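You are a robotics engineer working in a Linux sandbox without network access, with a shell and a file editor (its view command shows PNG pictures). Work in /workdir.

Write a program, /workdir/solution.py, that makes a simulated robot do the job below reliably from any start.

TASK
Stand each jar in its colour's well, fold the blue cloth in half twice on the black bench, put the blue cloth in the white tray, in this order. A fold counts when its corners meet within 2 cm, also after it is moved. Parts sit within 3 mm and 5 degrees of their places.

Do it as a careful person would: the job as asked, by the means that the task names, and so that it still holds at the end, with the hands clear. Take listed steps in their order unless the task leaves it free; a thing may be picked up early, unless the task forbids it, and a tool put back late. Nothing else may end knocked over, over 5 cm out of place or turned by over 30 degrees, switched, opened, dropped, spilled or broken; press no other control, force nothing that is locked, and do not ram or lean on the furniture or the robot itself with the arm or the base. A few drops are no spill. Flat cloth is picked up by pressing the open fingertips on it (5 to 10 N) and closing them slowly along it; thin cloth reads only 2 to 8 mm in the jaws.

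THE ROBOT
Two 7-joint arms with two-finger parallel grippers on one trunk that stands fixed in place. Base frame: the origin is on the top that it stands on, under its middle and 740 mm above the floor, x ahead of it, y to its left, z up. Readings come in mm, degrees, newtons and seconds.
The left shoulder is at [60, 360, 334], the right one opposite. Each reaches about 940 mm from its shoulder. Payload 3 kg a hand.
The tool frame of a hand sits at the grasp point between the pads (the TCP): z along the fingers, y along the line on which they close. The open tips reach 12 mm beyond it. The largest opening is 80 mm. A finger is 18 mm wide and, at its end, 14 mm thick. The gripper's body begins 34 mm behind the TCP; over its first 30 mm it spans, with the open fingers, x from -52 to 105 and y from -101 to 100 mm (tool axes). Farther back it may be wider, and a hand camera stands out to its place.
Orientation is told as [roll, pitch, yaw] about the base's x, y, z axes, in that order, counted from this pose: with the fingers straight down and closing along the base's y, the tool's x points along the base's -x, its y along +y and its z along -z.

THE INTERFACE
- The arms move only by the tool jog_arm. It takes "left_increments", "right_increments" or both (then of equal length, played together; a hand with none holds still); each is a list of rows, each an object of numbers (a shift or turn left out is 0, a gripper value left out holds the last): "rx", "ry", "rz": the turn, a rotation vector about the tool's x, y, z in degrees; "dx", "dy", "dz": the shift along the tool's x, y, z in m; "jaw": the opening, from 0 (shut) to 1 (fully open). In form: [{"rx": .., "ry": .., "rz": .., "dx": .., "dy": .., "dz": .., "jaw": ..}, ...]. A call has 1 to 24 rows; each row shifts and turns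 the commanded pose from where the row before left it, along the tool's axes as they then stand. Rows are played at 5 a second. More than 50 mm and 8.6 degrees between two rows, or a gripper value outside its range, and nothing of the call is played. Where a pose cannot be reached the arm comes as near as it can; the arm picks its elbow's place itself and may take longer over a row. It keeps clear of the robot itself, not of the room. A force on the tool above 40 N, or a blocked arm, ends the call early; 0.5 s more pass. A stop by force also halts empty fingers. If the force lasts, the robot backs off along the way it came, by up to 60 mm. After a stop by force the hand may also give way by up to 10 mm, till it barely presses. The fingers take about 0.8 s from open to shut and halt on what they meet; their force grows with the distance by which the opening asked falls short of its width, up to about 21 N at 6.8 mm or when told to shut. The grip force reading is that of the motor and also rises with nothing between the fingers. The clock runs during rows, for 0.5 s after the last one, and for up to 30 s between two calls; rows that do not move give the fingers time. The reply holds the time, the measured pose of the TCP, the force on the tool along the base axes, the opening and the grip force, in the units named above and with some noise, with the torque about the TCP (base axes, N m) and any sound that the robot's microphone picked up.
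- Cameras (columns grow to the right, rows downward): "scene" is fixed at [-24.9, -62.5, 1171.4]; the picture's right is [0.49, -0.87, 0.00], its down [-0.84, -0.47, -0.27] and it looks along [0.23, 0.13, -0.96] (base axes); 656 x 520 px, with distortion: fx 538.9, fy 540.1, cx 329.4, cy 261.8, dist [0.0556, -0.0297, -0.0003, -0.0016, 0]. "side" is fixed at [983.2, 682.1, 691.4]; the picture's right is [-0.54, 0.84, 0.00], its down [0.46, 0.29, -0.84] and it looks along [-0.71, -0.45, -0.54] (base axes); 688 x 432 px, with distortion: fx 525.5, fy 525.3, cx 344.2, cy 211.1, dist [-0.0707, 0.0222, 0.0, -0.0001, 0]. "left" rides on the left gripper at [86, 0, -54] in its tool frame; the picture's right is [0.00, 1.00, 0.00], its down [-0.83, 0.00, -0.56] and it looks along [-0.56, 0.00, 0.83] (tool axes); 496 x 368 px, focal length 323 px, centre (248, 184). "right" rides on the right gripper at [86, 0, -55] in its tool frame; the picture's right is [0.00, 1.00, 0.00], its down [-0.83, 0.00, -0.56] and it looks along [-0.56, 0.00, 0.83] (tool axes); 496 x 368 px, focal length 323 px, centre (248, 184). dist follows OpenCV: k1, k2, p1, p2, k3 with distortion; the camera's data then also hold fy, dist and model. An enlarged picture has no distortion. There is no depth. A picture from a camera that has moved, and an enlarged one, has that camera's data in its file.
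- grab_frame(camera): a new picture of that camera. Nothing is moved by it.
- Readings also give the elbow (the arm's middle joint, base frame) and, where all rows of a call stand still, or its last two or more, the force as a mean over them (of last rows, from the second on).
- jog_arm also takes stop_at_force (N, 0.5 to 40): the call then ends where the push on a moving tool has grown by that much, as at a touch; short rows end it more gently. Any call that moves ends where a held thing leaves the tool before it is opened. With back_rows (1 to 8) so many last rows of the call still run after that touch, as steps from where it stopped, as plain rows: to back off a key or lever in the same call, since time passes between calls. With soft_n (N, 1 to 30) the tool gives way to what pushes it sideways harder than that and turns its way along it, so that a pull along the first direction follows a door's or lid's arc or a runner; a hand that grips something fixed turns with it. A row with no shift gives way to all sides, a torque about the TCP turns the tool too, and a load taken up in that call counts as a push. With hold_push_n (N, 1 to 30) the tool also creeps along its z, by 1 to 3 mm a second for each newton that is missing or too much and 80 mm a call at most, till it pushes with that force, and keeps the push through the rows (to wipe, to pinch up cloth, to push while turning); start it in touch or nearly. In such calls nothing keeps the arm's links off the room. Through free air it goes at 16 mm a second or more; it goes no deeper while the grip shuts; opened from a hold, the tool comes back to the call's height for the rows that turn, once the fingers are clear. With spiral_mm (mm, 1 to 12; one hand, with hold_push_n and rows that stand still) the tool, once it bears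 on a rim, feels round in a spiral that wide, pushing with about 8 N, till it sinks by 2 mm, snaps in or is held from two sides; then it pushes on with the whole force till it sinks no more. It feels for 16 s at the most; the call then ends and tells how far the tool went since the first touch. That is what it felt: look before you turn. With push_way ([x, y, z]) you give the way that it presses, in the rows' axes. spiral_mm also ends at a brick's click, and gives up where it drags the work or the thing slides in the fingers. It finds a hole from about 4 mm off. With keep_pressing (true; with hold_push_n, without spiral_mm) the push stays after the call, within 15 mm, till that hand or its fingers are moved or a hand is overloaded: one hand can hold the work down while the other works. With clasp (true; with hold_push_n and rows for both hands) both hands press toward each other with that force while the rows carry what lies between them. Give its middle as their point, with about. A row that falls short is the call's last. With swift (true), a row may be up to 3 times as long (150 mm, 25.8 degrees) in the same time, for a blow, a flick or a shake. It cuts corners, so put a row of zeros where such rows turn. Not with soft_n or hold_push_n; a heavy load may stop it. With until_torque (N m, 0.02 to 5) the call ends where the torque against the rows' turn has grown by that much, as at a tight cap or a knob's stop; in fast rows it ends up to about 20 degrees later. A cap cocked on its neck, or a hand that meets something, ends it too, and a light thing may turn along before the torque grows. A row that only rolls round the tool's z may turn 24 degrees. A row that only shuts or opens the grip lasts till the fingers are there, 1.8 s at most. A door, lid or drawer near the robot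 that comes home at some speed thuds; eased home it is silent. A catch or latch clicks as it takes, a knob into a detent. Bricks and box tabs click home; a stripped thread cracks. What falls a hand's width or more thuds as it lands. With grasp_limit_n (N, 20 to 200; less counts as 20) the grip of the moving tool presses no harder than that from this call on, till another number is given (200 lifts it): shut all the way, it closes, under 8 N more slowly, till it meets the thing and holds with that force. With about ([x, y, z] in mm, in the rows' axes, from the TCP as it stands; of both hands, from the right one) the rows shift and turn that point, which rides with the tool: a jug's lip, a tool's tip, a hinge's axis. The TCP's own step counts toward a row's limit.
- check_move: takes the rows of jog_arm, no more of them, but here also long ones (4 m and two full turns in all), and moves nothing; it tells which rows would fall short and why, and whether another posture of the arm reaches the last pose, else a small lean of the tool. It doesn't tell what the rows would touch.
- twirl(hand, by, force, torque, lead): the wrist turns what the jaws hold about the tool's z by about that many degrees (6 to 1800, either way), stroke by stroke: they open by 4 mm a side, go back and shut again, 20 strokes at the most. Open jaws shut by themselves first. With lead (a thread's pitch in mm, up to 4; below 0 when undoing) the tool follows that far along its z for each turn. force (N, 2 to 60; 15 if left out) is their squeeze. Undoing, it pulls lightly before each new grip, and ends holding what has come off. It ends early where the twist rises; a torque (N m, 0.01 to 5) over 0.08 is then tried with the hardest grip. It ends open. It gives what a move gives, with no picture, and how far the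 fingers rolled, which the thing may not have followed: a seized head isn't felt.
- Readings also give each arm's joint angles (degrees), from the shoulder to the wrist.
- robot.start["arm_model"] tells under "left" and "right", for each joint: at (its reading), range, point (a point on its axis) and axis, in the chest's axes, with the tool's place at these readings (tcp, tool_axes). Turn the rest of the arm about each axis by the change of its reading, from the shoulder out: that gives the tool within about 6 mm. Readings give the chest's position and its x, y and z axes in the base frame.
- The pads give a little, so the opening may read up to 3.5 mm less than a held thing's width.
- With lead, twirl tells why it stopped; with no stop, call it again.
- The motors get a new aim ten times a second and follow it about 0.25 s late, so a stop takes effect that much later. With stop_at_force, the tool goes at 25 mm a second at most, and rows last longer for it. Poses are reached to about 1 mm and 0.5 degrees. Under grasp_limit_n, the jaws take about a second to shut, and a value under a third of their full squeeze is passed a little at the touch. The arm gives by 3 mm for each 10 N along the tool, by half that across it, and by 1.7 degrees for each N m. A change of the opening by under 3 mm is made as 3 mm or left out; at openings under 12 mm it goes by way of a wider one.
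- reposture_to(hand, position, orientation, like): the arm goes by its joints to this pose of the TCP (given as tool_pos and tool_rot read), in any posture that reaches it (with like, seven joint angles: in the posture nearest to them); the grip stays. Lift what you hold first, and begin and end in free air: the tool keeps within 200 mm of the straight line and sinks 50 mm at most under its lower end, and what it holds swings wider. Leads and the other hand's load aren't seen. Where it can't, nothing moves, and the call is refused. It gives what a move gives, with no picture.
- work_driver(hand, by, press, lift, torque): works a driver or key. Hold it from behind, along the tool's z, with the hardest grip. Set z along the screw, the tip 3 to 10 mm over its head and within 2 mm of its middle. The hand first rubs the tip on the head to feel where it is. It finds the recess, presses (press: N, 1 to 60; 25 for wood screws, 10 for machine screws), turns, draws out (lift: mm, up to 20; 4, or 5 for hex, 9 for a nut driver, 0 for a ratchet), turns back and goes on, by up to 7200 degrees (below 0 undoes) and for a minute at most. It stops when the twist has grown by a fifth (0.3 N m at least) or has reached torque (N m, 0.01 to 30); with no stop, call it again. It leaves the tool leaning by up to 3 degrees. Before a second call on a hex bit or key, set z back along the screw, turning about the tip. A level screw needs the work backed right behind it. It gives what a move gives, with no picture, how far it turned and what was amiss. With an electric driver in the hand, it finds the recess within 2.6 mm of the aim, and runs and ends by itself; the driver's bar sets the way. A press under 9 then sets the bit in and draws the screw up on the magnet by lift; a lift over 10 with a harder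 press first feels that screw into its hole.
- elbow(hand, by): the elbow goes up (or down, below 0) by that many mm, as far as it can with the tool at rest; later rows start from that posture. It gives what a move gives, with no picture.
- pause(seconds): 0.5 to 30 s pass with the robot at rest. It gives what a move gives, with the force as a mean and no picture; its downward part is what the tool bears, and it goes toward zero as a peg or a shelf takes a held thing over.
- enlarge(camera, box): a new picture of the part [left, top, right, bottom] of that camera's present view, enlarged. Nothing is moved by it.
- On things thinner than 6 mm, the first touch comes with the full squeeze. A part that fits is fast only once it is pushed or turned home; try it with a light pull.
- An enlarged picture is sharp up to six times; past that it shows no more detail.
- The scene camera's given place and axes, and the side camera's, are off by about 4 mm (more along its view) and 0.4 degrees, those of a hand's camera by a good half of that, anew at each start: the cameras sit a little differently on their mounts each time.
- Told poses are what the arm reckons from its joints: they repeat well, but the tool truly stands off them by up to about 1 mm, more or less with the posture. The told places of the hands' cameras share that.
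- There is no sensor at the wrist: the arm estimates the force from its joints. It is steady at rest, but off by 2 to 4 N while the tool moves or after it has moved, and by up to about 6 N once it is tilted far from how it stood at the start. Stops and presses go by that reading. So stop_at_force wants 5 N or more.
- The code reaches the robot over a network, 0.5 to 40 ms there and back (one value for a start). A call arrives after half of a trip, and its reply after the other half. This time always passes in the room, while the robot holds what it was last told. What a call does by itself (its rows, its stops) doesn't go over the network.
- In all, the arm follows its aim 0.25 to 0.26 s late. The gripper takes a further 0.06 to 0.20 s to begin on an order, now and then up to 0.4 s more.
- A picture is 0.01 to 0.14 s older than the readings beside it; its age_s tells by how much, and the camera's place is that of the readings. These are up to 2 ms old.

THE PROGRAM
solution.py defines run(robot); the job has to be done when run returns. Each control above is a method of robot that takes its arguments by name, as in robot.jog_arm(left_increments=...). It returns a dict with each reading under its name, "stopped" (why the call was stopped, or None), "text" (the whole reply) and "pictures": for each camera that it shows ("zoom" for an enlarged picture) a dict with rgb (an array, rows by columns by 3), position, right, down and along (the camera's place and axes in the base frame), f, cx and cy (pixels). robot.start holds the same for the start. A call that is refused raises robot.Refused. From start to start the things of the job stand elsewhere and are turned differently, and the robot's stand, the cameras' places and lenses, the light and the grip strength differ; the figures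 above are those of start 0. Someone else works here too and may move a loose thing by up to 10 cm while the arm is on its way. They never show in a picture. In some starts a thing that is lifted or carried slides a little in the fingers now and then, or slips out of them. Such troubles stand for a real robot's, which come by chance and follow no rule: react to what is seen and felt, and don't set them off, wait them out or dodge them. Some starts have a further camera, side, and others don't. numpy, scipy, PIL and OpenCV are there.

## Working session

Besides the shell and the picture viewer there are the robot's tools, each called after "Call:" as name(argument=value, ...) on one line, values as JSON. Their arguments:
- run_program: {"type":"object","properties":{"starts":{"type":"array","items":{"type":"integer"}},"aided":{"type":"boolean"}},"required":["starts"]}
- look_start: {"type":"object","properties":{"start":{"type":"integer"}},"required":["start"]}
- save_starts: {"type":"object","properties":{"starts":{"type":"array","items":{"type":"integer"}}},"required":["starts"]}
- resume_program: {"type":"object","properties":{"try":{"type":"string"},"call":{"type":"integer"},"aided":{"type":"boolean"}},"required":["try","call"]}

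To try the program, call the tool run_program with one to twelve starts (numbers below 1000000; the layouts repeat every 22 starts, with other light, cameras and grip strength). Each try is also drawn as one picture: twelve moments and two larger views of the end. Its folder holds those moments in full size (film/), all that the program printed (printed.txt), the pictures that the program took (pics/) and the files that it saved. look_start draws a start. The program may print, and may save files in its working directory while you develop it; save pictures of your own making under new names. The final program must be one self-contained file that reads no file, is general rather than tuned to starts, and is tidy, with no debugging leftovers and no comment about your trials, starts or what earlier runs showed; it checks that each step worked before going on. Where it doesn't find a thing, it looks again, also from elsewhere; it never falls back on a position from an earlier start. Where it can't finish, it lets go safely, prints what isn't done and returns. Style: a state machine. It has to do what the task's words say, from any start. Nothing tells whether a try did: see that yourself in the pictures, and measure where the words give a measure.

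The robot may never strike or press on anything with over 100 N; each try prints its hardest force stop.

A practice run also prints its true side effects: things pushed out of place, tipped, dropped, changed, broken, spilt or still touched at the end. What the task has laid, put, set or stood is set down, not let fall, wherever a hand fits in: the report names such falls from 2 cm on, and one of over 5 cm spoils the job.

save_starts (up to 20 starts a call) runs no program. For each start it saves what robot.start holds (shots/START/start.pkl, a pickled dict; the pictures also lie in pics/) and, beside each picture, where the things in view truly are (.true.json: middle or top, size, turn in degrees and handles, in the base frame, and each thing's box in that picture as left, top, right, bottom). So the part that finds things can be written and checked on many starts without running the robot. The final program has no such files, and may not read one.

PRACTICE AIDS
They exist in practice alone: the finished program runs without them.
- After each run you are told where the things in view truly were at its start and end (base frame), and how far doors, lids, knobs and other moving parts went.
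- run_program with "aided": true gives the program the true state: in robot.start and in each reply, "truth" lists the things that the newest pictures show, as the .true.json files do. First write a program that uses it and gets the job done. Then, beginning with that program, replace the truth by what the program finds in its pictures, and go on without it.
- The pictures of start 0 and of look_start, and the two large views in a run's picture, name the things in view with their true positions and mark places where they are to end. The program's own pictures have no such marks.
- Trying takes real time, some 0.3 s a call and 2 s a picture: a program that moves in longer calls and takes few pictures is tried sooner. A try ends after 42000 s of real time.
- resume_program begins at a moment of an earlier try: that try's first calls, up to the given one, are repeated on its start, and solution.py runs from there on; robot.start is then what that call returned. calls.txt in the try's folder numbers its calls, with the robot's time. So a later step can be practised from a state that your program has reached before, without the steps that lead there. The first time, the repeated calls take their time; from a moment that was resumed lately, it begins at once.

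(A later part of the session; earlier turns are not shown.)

View /workdir/view/m.png

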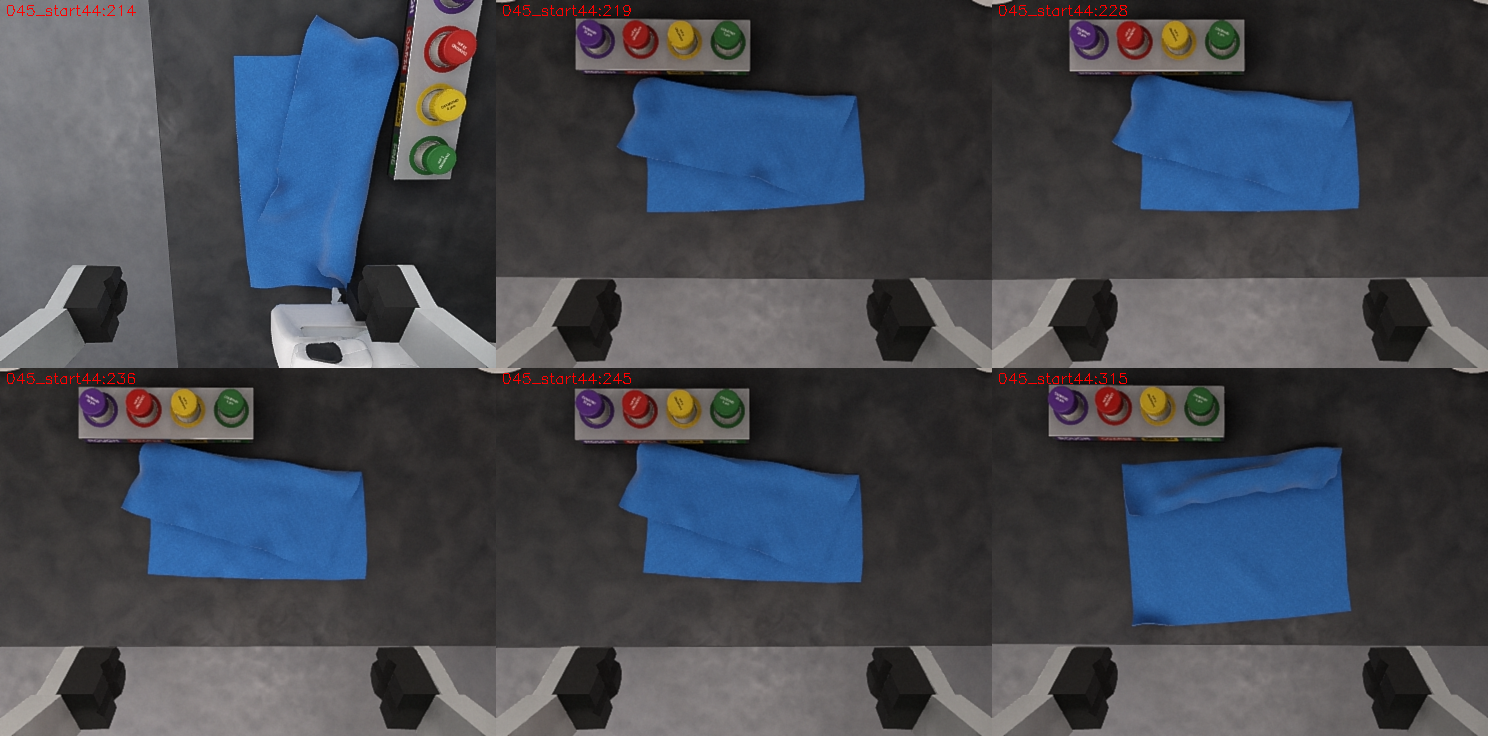

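```bash
cd /workdir; ls; wc -l src/*.py; cat src/10_head.py src/30_arms.py
```

```text
dev
pics
runs
shots
solution.py
src
start0
view
  122 src/10_head.py
  373 src/20_view.py
  183 src/30_arms.py
  340 src/40_jars.py
  206 src/50_cloth.py
  377 src/60_steps.py
   32 src/90_run.py
 1633 total
"""Stand the jars in their wells, fold the blue cloth twice and put it in the tray.

Lengths are mm, angles degrees, and places are in the robot's base frame, whose z = 0 is the
bench top. The job is two state machines, JarSteps and then ClothSteps: every state does one
step, checks it and names the state that follows.
"""
import math
from collections import namedtuple

import cv2
import numpy as np
from scipy.optimize import least_squares
from scipy.spatial.transform import Rotation, Slerp

HANDS = ("left", "right")
OTHER = {"left": "right", "right": "left"}
SIDE = {"left": 1.0, "right": -1.0}
EASY_YAW = {"left": -65.0, "right": 65.0}    # the middle of each wrist's range over the bench

FULL_OPENING = 80.0
TIP = 12.0                                   # how far the fingertips reach beyond the TCP
CAMERA_PLACE = np.array([86.0, 0.0, -54.0])  # of a hand's camera, in tool axes
CAMERA_LEAN = 34.0                           # the tool's pitch at which it looks straight down
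UP = np.array([0.0, 0.0, 1.0])

HUES = {"green": 123.0, "yellow": 49.0, "red": 2.0, "purple": 271.0, "blue": 214.0}
JAR_COLOURS = ("green", "yellow", "red", "purple")
JAR_HEIGHT, LID_HEIGHT, LID_RADIUS, FOOT_RADIUS = 44.0, 10.0, 17.0, 14.7
HOLDER_TOP, WELL_FLOOR, RING_RADIUS = 24.0, 6.0, 24.0
JAR_GRIP_Z, LYING_GRIP_Z, TRAVEL_Z = 38.0, 18.5, 130.0
CLOTH_SIDE, CLOTH_THICKNESS = 312.0, 1.9
TRAY_SIDE, TRAY_RIM, TRAY_FLOOR = 240.0, 30.0, 4.0
WORK_MIDDLE = np.array([350.0, 150.0])


class Trouble(Exception):
    """A step did not go as meant; the state machine lets go and starts that part afresh."""


# ---------------------------------------------------------------- geometry

Pose = namedtuple("Pose", "p R")


def attitude(yaw=0.0, pitch=0.0, roll=0.0):
    """The tool's axes as columns; all zero is fingers down, closing along the base's y."""
    turn = Rotation.from_euler("xyz", [roll, pitch, yaw], degrees=True)
    return turn.as_matrix() @ np.diag([-1.0, 1.0, -1.0])


def at(xy, z, R):
    return Pose(np.array([xy[0], xy[1], z], float), R)


def turned(R, yaw=0.0, lean=0.0):
    """The tool's axes turned about the vertical, then leant so that the fingers point to -x."""
    return Rotation.from_euler("zy", [yaw, lean], degrees=True).as_matrix() @ R


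def shifted(pose, by):
    return Pose(pose.p + by, pose.R)


def norm(v):
    return float(np.linalg.norm(v))


def unit(v):
    return np.asarray(v, float) / max(norm(v), 1e-9)


def heading(v):
    return math.degrees(math.atan2(v[1], v[0]))


def towards(angle):
    return np.array([math.cos(math.radians(angle)), math.sin(math.radians(angle))])


def wrapped(angle):
    return (angle + 180.0) % 360.0 - 180.0


def angle_between(R, S):
    return math.degrees(Rotation.from_matrix(R.T @ S).magnitude())


def area(outline):
    return cv2.contourArea(np.float32(outline))


def gap_to_line(points, start, end):
    """How far each point is from the stretch between start and end."""
    share = np.clip((points - start) @ (end - start) / max(norm(end - start) ** 2, 1e-9), 0, 1)
    return np.linalg.norm(points - start - share[:, None] * (end - start), axis=1)


def line_through(points):
    """A point on the line that fits these points, and its direction from the first to the last."""
    middle = points.mean(0)
    direction = np.linalg.svd(points - middle, full_matrices=False)[2][0]
    return middle, direction if direction @ (points[-1] - points[0]) >= 0 else -direction


def left_of(direction):
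    return np.array([-direction[1], direction[0]])


def looking_at(point, distance, yaw, pitch=CAMERA_LEAN):
    """The tool pose whose camera has the point in the middle of its picture."""
    R = attitude(yaw, pitch)
    lean = math.radians(CAMERA_LEAN)
    along = R @ np.array([-math.sin(lean), 0.0, math.cos(lean)])
    return Pose(np.asarray(point, float) - distance * along - R @ CAMERA_PLACE, R)


def circle(centre, radius, axis=UP, count=48):
    first = unit(np.cross(axis, [0.36, 0.48, 0.8]))
    angles = np.linspace(0, 2 * np.pi, count, endpoint=False)[:, None]
    return centre + radius * (np.cos(angles) * first + np.sin(angles) * np.cross(axis, first))


# ---------------------------------------------------------------- moving

def increment(start, end):
    shift = start.R.T @ (end.p - start.p) / 1000.0
    turn = Rotation.from_matrix(start.R.T @ end.R).as_rotvec(degrees=True)
    return dict(zip(("dx", "dy", "dz", "rx", "ry", "rz"), map(float, (*shift, *turn))))


def yaw_of(hand, R):
    """The tool's yaw, counted within the range that this hand's wrist turns through."""
    return wrapped(heading(R[:, 1]) - 90 - EASY_YAW[hand]) + EASY_YAW[hand]


def between(hand, start, end, count):
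    """Evenly spaced poses up to `end`, turning the way that keeps the wrist in its range."""
    shares = np.arange(1, count + 1) / count
    first, last = yaw_of(hand, start.R), yaw_of(hand, end.R)
    leans = Slerp([0, 1], Rotation.from_matrix([turned(start.R, -first), turned(end.R, -last)]))
    return [Pose(start.p + share * (end.p - start.p), turned(lean, first + share * (last - first)))
            for share, lean in zip(shares, leans(shares).as_matrix())]


def rows_needed(hand, start, end, step):
    poses = [start] + between(hand, start, end, 8)
    turn = 8 * max(angle_between(a.R, b.R) for a, b in zip(poses, poses[1:]))
    return max(1, math.ceil(max(norm(end.p - start.p) / step, turn / 8.4) - 1e-6))


def wrist_room(hand, pose):
    """How far the wrist is outside the zone about the arm's foot in which the arm would fold
    up and swing its elbow back towards the wall."""
    fingers = pose.R[:, 2]
    flange = pose.p - 207 * fingers - [60, 360 * SIDE[hand], 0]
    out = unit(flange * [1, 1, 0])
    wrist = flange - 88 * unit(out - (out @ fingers) * fingers)
    return wrist @ out - np.interp(wrist[2], (230, 334, 450, 560), (198, 226, 240, 272))


def eased(hand, pose):
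    """The pose, with the fingers leant towards the arm's foot as far as the wrist needs."""
    axis = np.cross(UP, unit((pose.p - [60, 360 * SIDE[hand], 0]) * [1, 1, 0]))
    for lean in np.arange(0.0, 61.0, 1.5):
        leant = Pose(pose.p, Rotation.from_rotvec(lean * axis, degrees=True).as_matrix() @ pose.R)
        if wrist_room(hand, leant) >= 0:
            break
    return leant


class Arms:
    """Both arms and their cameras, driven by poses in the base frame."""

    def __init__(self, robot):
        self.robot = robot
        self.readings = dict(robot.start)
        self.aim = {hand: self.pose(hand) for hand in HANDS}
        self.fix = {}

    def pose(self, hand):
        roll, pitch, yaw = self.readings[hand + "_tool_rot"]
        return Pose(np.array(self.readings[hand + "_tool_pos"], float), attitude(yaw, pitch, roll))

    def opening(self, hand):
        return self.readings[hand + "_opening"]

    def push(self, hand):
        return self.readings[hand + "_wrist_force"][2]

    def note(self, reply):
        """Keeps a reply's readings; an aim that was not reached gives way to the true pose,
        unless the hand is just held back by what it presses on."""
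        self.readings.update(reply)
        for hand in HANDS:
            pose, aim = self.pose(hand), self.aim[hand]
            give = 0.0 if reply["stopped"] else 0.4 * max(self.push(hand) - 1.5, 0.0)
            if norm(pose.p - aim.p) > 1.5 + give or angle_between(pose.R, aim.R) > 0.8 + give / 3:
                self.aim[hand] = pose
        DEV.reply(self, reply)  # DEV
        return reply["stopped"]

    def look(self, camera):
        reply = self.robot.grab_frame(camera=camera)
        DEV.picture(self, camera, reply)  # DEV
        return View(reply["pictures"][camera], self.fix.get(camera, np.zeros(6)))

    def can_reach(self, ways):
        """Whether each hand in {hand: [poses]} can follow its way from where it is."""
        if any(wrist_room(hand, pose) < -5 for hand, way in ways.items() for pose in way):
            return False
        rows = {}
        for hand, way in ways.items():
            track = [self.aim[hand]]
            for pose in way:
                track += between(hand, track[-1], pose, 2)
            rows[hand + "_increments"] = [increment(a, b) for a, b in zip(track, track[1:])]
        reply = self.robot.check_move(**rows)
        DEV.log("   check", reply["text"][:150]) if "short" in reply["text"] else None  # DEV
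        return not any("fall short" in key for key in reply)

    def play(self, ways, step=48.0, opening=None, ease=False, **options):
        """Takes the hands together through their poses, at most `step` mm a row; with `ease`
        they lean where their wrists need it. Returns why the robot stopped early, or None."""
        tracks = {hand: [self.aim[hand]] for hand in ways}
        for leg in zip(*ways.values()):
            ends = dict(zip(ways, leg))
            count = max(rows_needed(hand, tracks[hand][-1], end, step) for hand, end in ends.items())
            for hand, end in ends.items():
                tracks[hand] += between(hand, tracks[hand][-1], end, count)
        if ease:
            leant = {hand: [eased(hand, pose) for pose in track[1:]] for hand, track in tracks.items()}
            return self.play(leant, step + 0.5, opening, **options)
        rows = {hand: [increment(a, b) for a, b in zip(track, track[1:])]
                for hand, track in tracks.items()}
        if opening is not None:
            for hand in rows:
                wanted = opening[hand] if isinstance(opening, dict) else opening
                rows[hand][0]["jaw"] = wanted / FULL_OPENING
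        total = len(next(iter(rows.values())))
        for first in range(0, total, 24):
            last = min(first + 24, total)
            for hand in rows:
                self.aim[hand] = tracks[hand][last]
            call = {hand + "_increments": rows[hand][first:last] for hand in rows}
            stopped = self.note(self.robot.jog_arm(**call, **options))
            if stopped:
                return stopped
            if any(norm(self.pose(hand).p - tracks[hand][last].p) > 8 for hand in rows):
                DEV.log("SHORT", len(rows[hand][first:last]), [l for l in DEV.text.splitlines() if not l.startswith(("left_", "right_", "chest"))])  # DEV
                return "fell short"
        return None

    def move(self, ways, **options):
        stopped = self.play(ways, **options)
        if stopped:
            raise Trouble("a move ended early: %s" % stopped)

    def go(self, hand, *poses, **options):
        self.move({hand: list(poses)}, **options)

    def feel(self, hand, pose, force, step=5.0):
        """Moves gently towards the pose; tells whether something was met on the way."""
        return bool(self.play({hand: [pose]}, step=step, stop_at_force=force))

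    def rise(self, z, *hands):
        """Takes these hands straight up, as far as they are below that height."""
        low = [hand for hand in hands if self.aim[hand].p[2] < z - 1]
        if low:
            self.move({hand: [at(self.aim[hand].p, z, self.aim[hand].R)] for hand in low})

    def grip(self, opening, *hands):
        rows = {hand + "_increments": [{"jaw": opening / FULL_OPENING}] for hand in hands}
        self.note(self.robot.jog_arm(**rows))

    def close_slowly(self, hand):
        """Shuts the fingers 4 mm a row; a slight rocking keeps each row from waiting on them."""
        openings = [*np.arange(self.opening(hand) - 4, 12, -4), 0, 0, 0, 0]
        rows = [{"dx": 0.0002 * (-1) ** k, "jaw": float(o) / FULL_OPENING} for k, o in enumerate(openings)]
        return self.note(self.robot.jog_arm(**{hand + "_increments": rows}))

    def raise_elbows(self):
        """An elbow that has drifted down and outward keeps its hand from coming near the trunk."""
        for hand in HANDS:
            if self.readings[hand + "_elbow"][2] < 600 or abs(self.readings[hand + "_joint angles"][2]) > 35:
                self.note(self.robot.elbow(hand=hand, by=200))

    def untwist(self, hand):
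        """Brings an arm whose upper part has wound itself up back to its plain posture. The
        hand ends where it is, and must be in free air."""
        if abs(self.readings[hand + "_joint angles"][2]) > 40:
            now = self.aim[hand]
            swing = -SIDE[hand] * heading(now.p - [60, 360 * SIDE[hand], 0])
            like = [swing, 0, 0, 135, 0, 45, swing + SIDE[hand] * yaw_of(hand, now.R)]
            try:
                self.note(self.robot.reposture_to(hand=hand, position=self.readings[hand + "_tool_pos"],
                                                  orientation=self.readings[hand + "_tool_rot"], like=like))
                DEV.log("untwisted", hand, self.readings[hand + "_joint angles"], like)  # DEV
            except self.robot.Refused as refusal:
                DEV.log("WARN untwist refused", refusal)  # DEV
                self.raise_elbows()

    def wait(self, seconds):
        self.note(self.robot.pause(seconds=seconds))
```

```bash
cd /workdir; cat src/50_cloth.py
```

```text
# ---------------------------------------------------------------- handling the cloth

HOVER_Z, HANG_Z = 105.0, 305.0
OVERHANG, INSET = 22.0, 15.0   # of an edge that is to be scooped, and of the fingers from its ends
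SCOOP_LEAN, TOE = 55.0, 12.0
HANDS_APART = 200.0            # the least distance between the hands
ASIDE = {hand: at((520, 480 * SIDE[hand]), 360, attitude(-90 * SIDE[hand])) for hand in HANDS}

Manner = namedtuple("Manner", "opening inset z crosswise")
MANNERS = (Manner(46.0, 17.0, 12.3, False), Manner(56.0, 22.0, 11.5, False),
           Manner(50.0, 18.0, 11.3, True), Manner(64.0, 24.0, 10.8, True))
Pinch = namedtuple("Pinch", "xy closing anchor")  # closing is a heading; anchor is on the outline


def hold(hand, xy, z, line=90.0, lean=0.0, toe=0.0, low=0.0):
    """The pose with the fingertips at that place, closing across a line that heads from the
    right hand to the left. The fingers lean to point to that line's left and toe in along it.
    With `low`, half the opening, the place is that of the lower fingertip."""
    toed = Rotation.from_euler("x", -SIDE[hand] * toe, degrees=True).as_matrix() @ attitude(-90 * SIDE[hand])
    R = turned(turned(toed, 0, lean), line - 90)
    return shifted(at(xy, z, R), low * np.sign(R[2, 1]) * R[:, 1] - TIP * R[:, 2])


def pair(middle, z, span, line=90.0, lean=0.0, toe=0.0):
    return {hand: hold(hand, middle + SIDE[hand] * span / 2 * towards(line), z, line, lean, toe)
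            for hand in HANDS}


def closing_along(closing, yaw):
    """Fingers down and closing along that heading, the way round that is nearer to that yaw."""
    return attitude(yaw + (closing - yaw) % 180 - 90)


def through(*stations):
    """Each hand's way through stations that are given as {hand: pose}."""
    return {hand: [station[hand] for station in stations] for hand in stations[0]}


def pinch_at_corner(shape, near, closing, manner):
    """A pinch along the weave at the corner near that place; on the bias the cloth would only
    shear. A sharp point is several layers, and is taken across."""
    corner = min(shape.corners(150), key=lambda c: norm(c.xy - near), default=None)
    if corner is None or norm(corner.xy - near) > 45:
        return pinch_at_edge(shape, near, closing, manner)
    choices = [shape.inset(corner.index, way, manner.opening / 2 + 3, manner.inset) for way in (1, -1)]
    xy, along = max(choices, key=lambda choice: abs(choice[1] @ towards(closing)))
    if norm(xy - corner.xy) > manner.opening + 6:
        return Pinch(corner.xy + 30 * corner.inward, heading(corner.inward) + 90, corner.xy)
    return Pinch(xy, heading(along), corner.xy)


def pinch_at_edge(shape, near, _closing, manner):
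    """A pinch that gathers the edge near that place into a ridge."""
    index = shape.nearest(near)
    middle, along = line_through(shape.stretch(index - 12, 48))
    if norm(middle - near) > 45:
        raise Trouble("the cloth's edge is not where it was seen")
    return Pinch(middle + (manner.opening / 2 + 3) * left_of(along), heading(along) + 90, middle)


def clear_of_tray(tray, pose):
    """The pose, raised till the gripper's body clears the tray's rim and the bench."""
    face = [(x, y, -34) for x in np.linspace(-52, 105, 27) for y in np.linspace(-101, 101, 35)]
    points = pose.p + face @ pose.R.T
    least = np.where(np.abs(outside_tray(tray, points[:, :2])) < 10, TRAY_RIM + 3, 5)
    return shifted(pose, max((least - points[:, 2]).max(), 0.0) * UP)


def shape_in(view, z=CLOTH_THICKNESS):
    outline = find_cloth(view, z)
    if outline is None or area(outline) < 900:
        raise Trouble("the cloth is not in view")
    return Shape(outline)


class ClothHands:
    """What the hands do with the cloth: pinch, slide, scoop, carry and let go of it."""

    def __init__(self, arms):
        self.arms = arms
        self.holding = set()

    def lifted(self, hand, z=HOVER_Z):
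        now = self.arms.aim[hand]
        return eased(hand, at(now.p, max(now.p[2], z), now.R))

    def step_aside(self, hand):
        if norm(self.arms.aim[hand].p - ASIDE[hand].p) > 20:
            self.arms.go(hand, self.lifted(hand), ASIDE[hand], ease=True)
            self.arms.untwist(hand)

    def look_down(self, xy, distance):
        """The left camera's view straight down on that place, with the right hand out of it."""
        self.step_aside("right")
        self.arms.go("left", self.lifted("left"), looking_at([*xy, 0.0], distance, 0), opening=FULL_OPENING, ease=True)
        self.arms.untwist("left")
        return self.arms.look("left")

    def look_from_side(self, hand, xy, distance):
        """The cloth's shape about that place, seen from above and from this hand's own side."""
        pose = looking_at([*xy, 0.0], distance, -90 * SIDE[hand], 18)
        self.arms.go(hand, self.lifted(hand), pose, opening=FULL_OPENING, ease=True)
        return shape_in(self.arms.look(hand))

    def keep_apart(self, hand, xy):
        if norm(xy - self.arms.aim[OTHER[hand]].p[:2]) < HANDS_APART - 12:
            raise Trouble("the hands would come too close")

    def pinch(self, hand, plan, shape, near, line=90.0):
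        """Pinches where plan() says, looking again from close above, till the cloth stays in
        the fingers. The hand is turned as near as may be to holding it across that line."""
        arms = self.arms
        for manner in MANNERS:
            pinch = plan(shape, near, line + (0 if manner.crosswise else 90), manner)
            R = closing_along(pinch.closing, line - 90 - 90 * SIDE[hand])
            self.keep_apart(hand, pinch.xy)
            arms.go(hand, self.lifted(hand), at(pinch.xy, HOVER_Z, R), opening=manner.opening, ease=True)
            pinch = plan(shape_in(arms.look(hand)), pinch.anchor, pinch.closing, manner)
            self.keep_apart(hand, pinch.xy)
            if self.gather(hand, at(pinch.xy, manner.z, closing_along(pinch.closing, yaw_of(hand, R)))):
                self.holding.add(hand)
                return
            arms.go(hand, self.lifted(hand), opening=manner.opening)
            shape, near = shape_in(arms.look(hand)), pinch.anchor
        raise Trouble("the cloth does not come up in the fingers")

    def gather(self, hand, pose):
        """Presses the open fingertips on the cloth, closes them slowly along it and lifts a
        little; tells whether the cloth is in them."""
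        arms = self.arms
        arms.go(hand, at(pose.p, 34, pose.R))
        if arms.feel(hand, pose, 14):
            pose = at(pose.p, max(pose.p[2], arms.pose(hand).p[2] - 1.5), pose.R)
        for _ in range(4):
            arms.play({hand: [pose]}, step=4.0)
            if not arms.close_slowly(hand) or arms.opening(hand) < 12:
                break
        pressed = arms.opening(hand)  # DEV
        arms.play({hand: [shifted(pose, 26 * UP)]}, opening=0, step=13.0)
        DEV.log("pinched", hand, pose.p, round(yaw_of(hand, pose.R)), pressed, arms.opening(hand))  # DEV
        return self.has_cloth(hand)

    def has_cloth(self, hand):
        return 0.8 < self.arms.opening(hand) < 25

    def carry(self, *stations, step=35.0):
        """Takes the hands through these stations, each {hand: pose}, and checks their hold."""
        self.arms.move(through(*stations), step=step, ease=True)
        if not all(map(self.has_cloth, self.holding)):
            raise Trouble("the cloth has slipped out")

    def span(self):
        return norm((self.arms.aim["left"].p - self.arms.aim["right"].p)[:2])

    def let_go(self, *hands, away=(0.0, 0.0)):
        self.arms.grip(44, *hands)
        self.holding -= set(hands)
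        self.arms.move({hand: [eased(hand, shifted(self.arms.aim[hand], [*away, rise])) for rise in (30, 90)]
                        for hand in hands})

    def draw_off(self, shift, *hands):
        """Opens leaning fingers a little and draws them from under the edge they held."""
        self.arms.grip(16, *hands)
        self.holding.clear()
        for by, step in ((shift, 9.0), (80 * UP, 30.0)):
            self.arms.move({hand: [shifted(self.arms.aim[hand], by)] for hand in hands}, step=step, ease=True)

    def slide(self, way, layers, opening, legs=1):
        """Presses lightly on the cloth and slides it. way(share, z) is the hands' station at
        that share of the way, with the fingertips at that height."""
        arms, z = self.arms, 1.25 * layers - 0.4
        arms.move(through({hand: self.lifted(hand) for hand in way(0, z)}, way(0, 95), way(0, z + 14)),
                  opening=opening)
        arms.move(through(way(0, z)), step=5.0)
        arms.move(through(*[way((leg + 1) / legs, z) for leg in range(legs)]), step=7.0)
        DEV.log("slid", [arms.push(hand) for hand in HANDS])  # DEV
        arms.move(through(way(1, 45)))

    def scoop(self, lanes, edge):
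        """Takes cloth that overhangs the bench's edge by its faces, each hand at about its y:
        the lower finger comes in beneath it and rises just clear of the bench. Returns the
        lanes as they were set by sight of the cloth's sides."""
        arms, lanes = self.arms, dict(lanes)

        def way(*stops):
            return {hand: [hold(hand, (edge + out, y), z, 90, SCOOP_LEAN,
                                np.clip(17 - 0.08 * SIDE[hand] * y, 8, 22), low) for out, z, low in stops]
                    for hand, y in lanes.items()}

        arms.move({hand: [self.lifted(hand), *poses] for hand, poses in way((31, 110, 0)).items()}, opening=56)
        for hand in lanes:
            side = find_side(arms.look(hand), np.array([edge, lanes[hand] + SIDE[hand] * INSET]), SIDE[hand])
            DEV.log("side", hand, lanes[hand] + SIDE[hand] * INSET, side)  # DEV
            if side is not None:
                lanes[hand] = side - SIDE[hand] * INSET
        arms.move(way((51, -32, 28)))
        arms.move(way((7, -32, 28)), step=15.0)
        arms.move(way((8, -2, 28)), step=10.0)
        arms.grip(28, *lanes)
        arms.move(way((7, 2, 14)), step=12.0)
        arms.grip(0, *lanes)
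        self.holding = set(lanes)
        DEV.log("scooped", [arms.opening(hand) for hand in lanes])  # DEV
        return lanes
```

```bash
cd /workdir; cat src/60_steps.py src/90_run.py
```

```text
# ---------------------------------------------------------------- the cloth's states

LANE_X = 400.0
FOLD_LANE = (30.0, 105.0)                   # the y of the cloth's middle in each fold
FOLD_LEAD = (2.0, 2.5)                      # how far the top layer slips back as it is let go
LEAST_READING = {1: 0.8, 2: 2.35, 4: 4.0}   # of the opening, with so many layers in the jaws


class ClothSteps:
    """The states that spread the cloth, fold it twice and lay it in the tray.

    Whatever trails farthest from the fingers is a corner. Held by a corner and an edge and drawn
    in over the bench's edge, the cloth shows that corner's neighbour; the hands then go round it
    from corner to corner till a whole edge lies flat at the front. For the folds the cloth is
    scooped up where it overhangs the bench, which takes all its layers and leaves no ridge."""

    def __init__(self, arms):
        self.arms, self.hands = arms, ClothHands(arms)
        self.middle = WORK_MIDDLE.copy()
        self.edge = self.tray = self.shape = None
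        self.folds = self.swaps = self.lays = self.tries = self.searches = 0
        self.keeper = "left"                              # the hand that keeps hold of a corner
        self.overhangs, self.lanes = {}, {}

    def view_cloth(self, distance):
        """Looks down on the whole cloth, and on the bench's edge before it."""
        for _ in range(3):
            view = self.hands.look_down(np.clip(self.middle, (390, -150), (440, 450)), distance)
            self.shape = shape_in(view)
            self.middle = self.shape.middle
            edge = find_bench_edge(view)
            DEV.log("view", edge, round(self.shape.area / 973), self.shape.box_corners().tolist() and self.shape.box_corners().round().astype(int).tolist())  # DEV
            self.edge = self.edge or edge
            if self.edge and view.shows(view.project(np.insert(self.shape.points, 2, 0, axis=1)), 3).all():
                return
            distance = 520
        if not self.edge:
            raise Trouble("the bench's edge is not in view")

    # spreading

    def has_front_edge(self, shape):
        """Whether a whole edge of the cloth lies flat and square at its front."""
        right, left = shape.box()[:2]
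        corners = shape.box_corners()[:2]
        side = corners[1] - corners[0]
        square = all(80 < shape.corner_at(index).angle < 109 for index in (right, left))
        bow = gap_to_line(shape.side(right, left), *corners).max()
        placed = np.all(np.abs(corners - [self.edge - 60, 20]) < (95, 250))
        DEV.log("inspect", norm(side), square, round(bow), placed, round(shape.area / 973))  # DEV
        return (square and bow < 28 and placed and abs(norm(side) - CLOTH_SIDE - 3) < 14
                and shape.area > 0.5 * CLOTH_SIDE ** 2)

    def inspect(self):
        """Sees how the cloth lies, at first and after any trouble."""
        self.view_cloth(470)
        self.tries += 1
        if self.folds == 1 and self.tries < 4 and self.is_folded(1):
            return self.turn_strip
        self.folds = 0
        return self.take_front_edge if self.has_front_edge(self.shape) else self.pick_up

    def pick_up(self):
        """Takes the cloth by the end that is easiest to reach. Where it lies against the tray it
        may be caught on the wall, and is lifted straight up from there."""
        def effort(end):
            cramped = min(wrist_room("left", at(end.xy + 30 * end.inward, TIP, attitude())), 0)
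            return norm(end.xy - (LANE_X, 0)) - 9 * cramped

        hands, end = self.hands, min(self.shape.ends(), key=effort)
        self.keeper = "left" if end.xy[1] > -60 else "right"
        hands.step_aside(OTHER[self.keeper])
        hands.pinch(self.keeper, pinch_at_corner, self.shape, end.xy)
        gaps = outside_tray(self.tray, self.shape.points)
        if gaps.min() < 8 and self.keeper == "left":
            x, y = self.shape.points[gaps.argmin()]
            hands.carry({"left": hands.lifted("left", 170)},
                        *[{"left": hold("left", (max(x, 380), y + 25), z)} for z in (330, 490)], step=25.0)
        return self.draw_out

    def draw_out(self):
        """Hangs the cloth from one hand and lays it down, trailing, towards that hand's side."""
        hands, hand, way = self.hands, self.keeper, SIDE[self.keeper]
        self.folds = self.lays = self.tries = 0
        hands.step_aside(OTHER[hand])
        hands.carry({hand: hands.lifted(hand, 170)}, {hand: hold(hand, (LANE_X, -170 * way), 420)})
        self.arms.untwist(hand)
        hands.carry({hand: hold(hand, (LANE_X, 40 * way), 250)}, {hand: hold(hand, (LANE_X, 265 * way), 45)})
        return self.take_tail

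    def change_hands(self, shape, corner):
        """Lets go of the cloth and takes it by that corner with the other hand."""
        self.hands.let_go(self.keeper)
        self.hands.step_aside(self.keeper)
        self.keeper = OTHER[self.keeper]
        self.hands.pinch(self.keeper, pinch_at_corner, shape, corner)
        return self.draw_out

    def take_tail(self):
        """The trailing end is a corner. If the cloth trails short or is thick in the jaws it does
        not hang by a corner yet, and the free hand takes over; else it takes an edge beside it."""
        hands, keeper, free = self.hands, self.keeper, OTHER[self.keeper]
        shape = hands.look_from_side(free, (LANE_X, 30 * SIDE[free]), 340)
        tail = shape.farthest(towards(90 * SIDE[free]))
        held, tip = self.arms.aim[keeper].p[:2], shape.points[tail]
        DEV.log("trails", norm(tip - held))  # DEV
        if norm(tip - held) < 300 or (self.arms.opening(keeper) > 3.6 and self.swaps < 2):
            self.swaps += 1
            return self.change_hands(shape, tip)
        self.swaps = 0
        spots = np.array([shape.stretch(tail, way * 110)[-1] for way in (1, -1)])
        hands.pinch(free, pinch_at_edge, shape, spots[gap_to_line(spots, held, tip).argmax()])
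        return self.lay_in

    def lay_in(self):
        """Stretches the cloth between the hands, lowers it before the bench and draws it in
        over the edge, which smooths it and leaves its farthest corner trailing. A corner that
        was pinched for its other edge is twisted outward, lest its side fold under."""
        arms, hands = self.arms, self.hands
        self.lays += 1
        left, right = (arms.aim[hand].p[:2] for hand in HANDS)
        span, line = hands.span() - 5, heading(left - right)
        middle = np.array([self.edge - 75, 8.0])

        def station(xy, z, span, line=90.0):
            poses = pair(xy, z, span, line)
            if self.lays > 2:
                p, R = poses[self.keeper]
                poses[self.keeper] = Pose(p, turned(R, -135 * SIDE[self.keeper]))
            return poses

        hands.carry({hand: hands.lifted(hand, 150) for hand in HANDS},
                    station((middle + (left + right) / 2) / 2, 230, span, (line + 90) / 2),
                    station(middle, HANG_Z, span))
        arms.raise_elbows()
        arms.play(through(station(middle, HANG_Z, 400)), step=5.0, stop_at_force=5)
        DEV.log("stretched", span, hands.span())  # DEV
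        span = max(hands.span() - 9, HANDS_APART)
        hands.carry(station(middle, HANG_Z, span))
        DEV.snap(arms)  # DEV
        inward = ((-40, 110), (-150, 42), (-238, 36)) if self.lays == 1 else ((-114, 125), (-225, 130), (-256, 40))
        hands.carry(*[station(np.array([self.edge + x, middle[1]]), z, span)
                      for x, z in ((45, HANG_Z), (45, 130), *inward)], step=30.0)
        if self.lays > 1:
            self.keeper = OTHER[self.keeper]
        hands.let_go(OTHER[self.keeper])
        return self.take_neighbour

    def take_neighbour(self):
        """The corner that trails on the keeper's side is a neighbour of the one that is held."""
        hands, keeper, free = self.hands, self.keeper, OTHER[self.keeper]
        shape = hands.look_from_side(free, (self.edge - 110, 8.0), 420)
        if self.has_front_edge(shape):
            hands.let_go(keeper)
            self.middle = shape.middle
            return self.inspect
        held = self.arms.aim[keeper].p[:2]
        tip = shape.points[shape.farthest(towards((15 if self.lays == 1 else 40) * SIDE[keeper]))]
        DEV.log("neighbour", tip, norm(tip - held))  # DEV
        if self.lays > 4 or norm(tip - held) > CLOTH_SIDE + 10 or tip[0] < held[0] + 50:
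            return self.draw_out
        if norm(tip - held) < HANDS_APART + 8:
            return self.change_hands(shape, tip)
        hands.pinch(free, pinch_at_corner, shape, tip, heading(SIDE[keeper] * (held - tip)))
        return self.lay_in

    # folding

    def front_points(self):
        """Where on the cloth's front edge each hand is to scoop it up."""
        right, left = self.shape.box_corners()[:2]
        front = self.shape.side(*self.shape.box()[:2])
        lanes = {"left": left[1] - INSET}
        if self.folds < 2:
            lanes["right"] = right[1] + INSET
        return {hand: np.array([np.median(front[np.argsort(np.abs(front[:, 1] - y))[:9], 0]), y])
                for hand, y in lanes.items()}

    def take_front_edge(self):
        """Slides the cloth's front edge out over the bench's and scoops it up. An edge that is
        askew, or that droops and hides its length, is first drawn back and looked at again."""
        hands, layers = self.hands, 2 ** self.folds
        points = self.front_points()
        DEV.log("front", points)  # DEV
        self.tries += 1
        if self.tries > 6:
            return self.pick_up
        middle = np.mean(list(points.values()), 0)
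        line = heading(points["left"] - points["right"]) if layers == 1 else 90.0
        overhang = OVERHANG + (3 if layers == 4 else 0)
        drooping = max(xy[0] for xy in points.values()) > self.edge + (4 if layers == 1 else overhang + 6)
        unsure = drooping or abs(line - 90) > 8
        shift = min(self.edge - 30 - middle[0], -35 * drooping) if unsure else self.edge + overhang - middle[0]
        if layers == 1:
            span = norm(points["left"] - points["right"])
            points = {hand: middle + [shift, SIDE[hand] * span / 2] for hand in HANDS}

            def way(share, z):
                now = line + share * (90 - line)
                return pair(middle + [share * shift, 0] + 60 * towards(now + 90), z, span - 20, now)
        else:
            points = {hand: xy + [shift, 0] for hand, xy in points.items()}

            def way(share, z):
                return {"left": hold("left", (middle[0] - 65 + share * shift, self.shape.middle[1]), z)}

        if unsure or abs(shift) > 3:
            hands.slide(way, layers, 30, legs=3)
        if unsure:
            return self.look_again
        self.overhangs = {hand: xy[0] - self.edge for hand, xy in points.items()}
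        self.lanes = hands.scoop({hand: xy[1] for hand, xy in points.items()}, self.edge)
        if min(map(self.arms.opening, self.lanes)) < LEAST_READING[layers]:
            hands.let_go(*self.lanes, away=(40.0, 0.0))
            return self.look_again
        return self.fold if self.folds < 2 else self.lay_in_tray

    def look_again(self):
        self.view_cloth(430)
        return self.take_front_edge

    def lift_front_edge(self, z, lean=0.0):
        self.hands.carry(*[{hand: hold(hand, (self.edge - back, y), height, 90, leaning, TOE)
                            for hand, y in self.lanes.items()}
                           for back, height, leaning in ((20, 110, 35), (40, z, lean))])

    def fold(self):
        """Lowers the hanging cloth before the bench and draws it in over the edge till its lower
        half lies flat, then carries the held corners forward onto that half's corners."""
        arms, hands = self.arms, self.hands
        thickness = CLOTH_THICKNESS * 2 ** self.folds
        reach = (self.lanes["left"] - self.lanes["right"]) / 2 + 1
        if self.folds == 0:
            reach = np.clip(CLOTH_SIDE / 2 - INSET, reach, reach + 4)
        ends = {hand: np.array([self.edge - 35, FOLD_LANE[self.folds] + SIDE[hand] * reach]) for hand in HANDS}

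        def station(back, z, lean=0.0):
            return {hand: hold(hand, ends[hand] - [back[hand] if isinstance(back, dict) else back, 0],
                               z, 90, lean, TOE) for hand in HANDS}

        def find_ends():
            corners = {hand: find_lower_corner(arms.look(hand), ends[hand] + [0, SIDE[hand] * INSET],
                                               np.array([1, SIDE[hand]]), thickness) for hand in HANDS}
            DEV.log("lower", corners)  # DEV
            if any(corner is None for corner in corners.values()):
                raise Trouble("the lower half's corners are not in view")
            if abs(norm(corners["left"] - corners["right"]) - 2 * (reach + INSET)) > 22:
                raise Trouble("the lower half does not lie flat")
            middle = np.mean(list(corners.values()), 0)[1]
            return {hand: np.array([corners[hand][0], middle + SIDE[hand] * reach]) for hand in HANDS}

        self.lift_front_edge(HANG_Z + 10)
        arms.raise_elbows()
        hands.carry(station(-82, HANG_Z + 10), step=15.0)
        arms.wait(1.0)
        hands.carry(station(-82, 135), station(190, 135), step=25.0)
        hands.carry(station(135, 115), station(90, 90, 10), step=25.0)
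        ends = find_ends()
        hands.carry(station(50, 52, 30), step=15.0)
        ends = find_ends()
        short = {hand: out - FOLD_LEAD[self.folds] for hand, out in self.overhangs.items()}
        hands.carry(station(short, 19 + thickness, 45), step=10.0)
        DEV.log("aimed", ends, short); arms.look("left")  # DEV
        hands.draw_off(np.array([36.0, 0.0, 3.0]), *HANDS)
        self.middle = (ends["left"] + ends["right"]) / 2 - [78, 0]
        return self.check_fold

    def is_folded(self, folds):
        """Whether the outline last seen is the rectangle that so many good folds leave: corners
        that miss each other make it wider or longer."""
        wanted = np.array([CLOTH_SIDE / 2, CLOTH_SIDE / folds])
        extra = np.sort(self.shape.sides) - wanted
        DEV.log("folded?", extra, round(100 * self.shape.area / self.shape.sides.prod()))  # DEV
        return np.all((extra > -8) & (extra < 12 + wanted / 24)) and self.shape.area > 0.87 * self.shape.sides.prod()

    def check_fold(self):
        self.view_cloth(400)
        if not self.is_folded(self.folds + 1):
            return self.pick_up
        self.folds += 1
        self.tries = 0
        return self.turn_strip if self.folds == 1 else self.look_for_tray

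    def turn_strip(self):
        """Turns the strip by a quarter under light fingers, so that an end faces the front."""
        start = self.shape.middle
        line = (heading(line_through(self.shape.points)[1]) - 45) % 180 + 45
        self.middle = np.array([self.edge - 162, FOLD_LANE[1]])

        def way(share, z):
            now = line + share * (180 - line)
            return pair(start + share * (self.middle - start) - 16 * towards(now), z, HANDS_APART + 24, now)

        self.hands.slide(way, 2, 70, legs=9)
        self.view_cloth(430)
        return self.take_front_edge if self.is_folded(1) else self.pick_up

    # into the tray

    def look_for_tray(self):
        places = ((340, 520), (300, 620), (400, 420), (420, 640))
        place = np.array(places[self.searches % len(places)], float)
        self.searches += 1
        self.tray = find_tray(self.hands.look_down(place, 480), place)
        if self.tray is None:
            return self.look_for_tray
        self.searches = 0
        return self.look_again if self.folds == 2 else self.inspect

    def way_into_tray(self):
        """The heading that the packet is to have in the tray, and where the fingers come to
        the tray and end in it. The way runs along a diagonal and keeps off the arm's foot."""
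        ways = []
        for axis in self.tray.turn + np.arange(0, 180, 90):
            end = self.tray.middle + 56 * towards(axis) + 60 * towards(axis + 90)
            lead = end - 330 * towards(axis + 43)
            crowding = max(240 - gap_to_line(np.array([[60, 360]]), lead, end)[0], 0)
            ways.append((crowding + 0.5 * abs(axis - 88), axis, np.minimum(lead, (self.edge - 35, math.inf)), end))
        return min(ways, key=lambda way: way[0])[1:]

    def lay_in_tray(self):
        """Draws the packet by its open corner along the bench and over a corner of the tray:
        trailing like this it stays flat, whereas it would curl up if it hung."""
        hands = self.hands
        axis, lead, end = self.way_into_tray()
        start = np.array([self.edge, self.lanes["left"]])

        def station(xy, z, turn=axis, lean=28.0):
            return {"left": clear_of_tray(self.tray, eased("left", hold("left", xy, z, turn + 90, lean)))}

        def before_end(by, z):
            return station(end + by * unit(lead - end), z)

        hands.carry({"left": hold("left", start + [3, 4], 24, 93, 45)}, station(start + [-25, 45], 36, 22, 30), step=12.0)
        hands.carry(station((start + lead) / 2, 58, 50), station(lead, 62, (axis + 60) / 2), before_end(235, 64), step=15.0)
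        DEV.snap(self.arms)  # DEV
        hands.carry(before_end(110, 58), before_end(30, 36), station(end, 26), step=12.0)
        hands.draw_off(np.append(20 * towards(axis), 22), "left")
        return self.check_tray

    def check_tray(self):
        view = self.hands.look_down(np.maximum(self.tray.middle, (320, 0)), 430)
        self.shape = shape_in(view, TRAY_FLOOR + 6)
        self.middle = self.shape.middle
        self.tray = find_tray(view, self.tray.middle) or self.tray
        inside = outside_tray(self.tray, self.shape.points).max()
        DEV.log("in tray", inside)  # DEV
        return self.withdraw if self.is_folded(2) and inside < 0 else self.pick_up

    def withdraw(self):
        for hand in HANDS:
            self.hands.step_aside(hand)
        return None

    def give_up(self):
        """Lowers what is held onto the bench and takes the hands away."""
        for hand in list(self.hands.holding):
            self.arms.play({hand: [hold(hand, (LANE_X, 120 * SIDE[hand]), 40)]}, step=20.0, ease=True)
            self.hands.let_go(hand)
        self.withdraw()

    def recover(self):
        """Cloth that is still held is drawn out afresh from one hand; else it is looked for."""
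        arms, hands = self.arms, self.hands
        held = [hand for hand in (self.keeper, OTHER[self.keeper])
                if hand in hands.holding and hands.has_cloth(hand)]
        hands.holding = set(held[:1])
        free = [hand for hand in HANDS if hand not in hands.holding]
        arms.grip(44, *free)
        arms.play({hand: [hands.lifted(hand, 140)] for hand in free})
        arms.raise_elbows()
        if not held:
            return self.inspect if self.tray else self.look_for_tray
        self.keeper = held[0]
        return self.draw_out


# ---------------------------------------------------------------- the state machine

def work(robot, part, state, steps):
    """Runs one part's states until one names no successor; tells whether that was reached."""
    setbacks = (Trouble, robot.Refused, ValueError, IndexError)  # the last two: a senseless picture
    for _ in range(steps):
        DEV.log("STATE", state.__name__)  # DEV
        if state.__name__ in ("pick_up", "draw_out", "take_neighbour", "take_tail") and part.arms.readings["clock"] > DEV.limit: return False  # DEV
        try:
            state = state()
        except setbacks as setback:
            print("Setback in %s: %s" % (state.__name__, setback))
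            DEV.log("TROUBLE", repr(setback))  # DEV
            state = part.recover
        if state is None:
            return True
    try:
        part.give_up()
    except setbacks as setback:
        print("The hands could not be taken clear: %s" % setback)
    return False


def run(robot):
    arms = Arms(robot)
    jars = JarSteps(arms)
    if not work(robot, jars, jars.survey, 180):
        print("Not done: the jars are not all in their wells, and the cloth is not folded.")
        return
    cloth = ClothSteps(arms)
    if not work(robot, cloth, cloth.look_for_tray, 150):
        print("Not done: the cloth is not folded twice and in the tray.")
```

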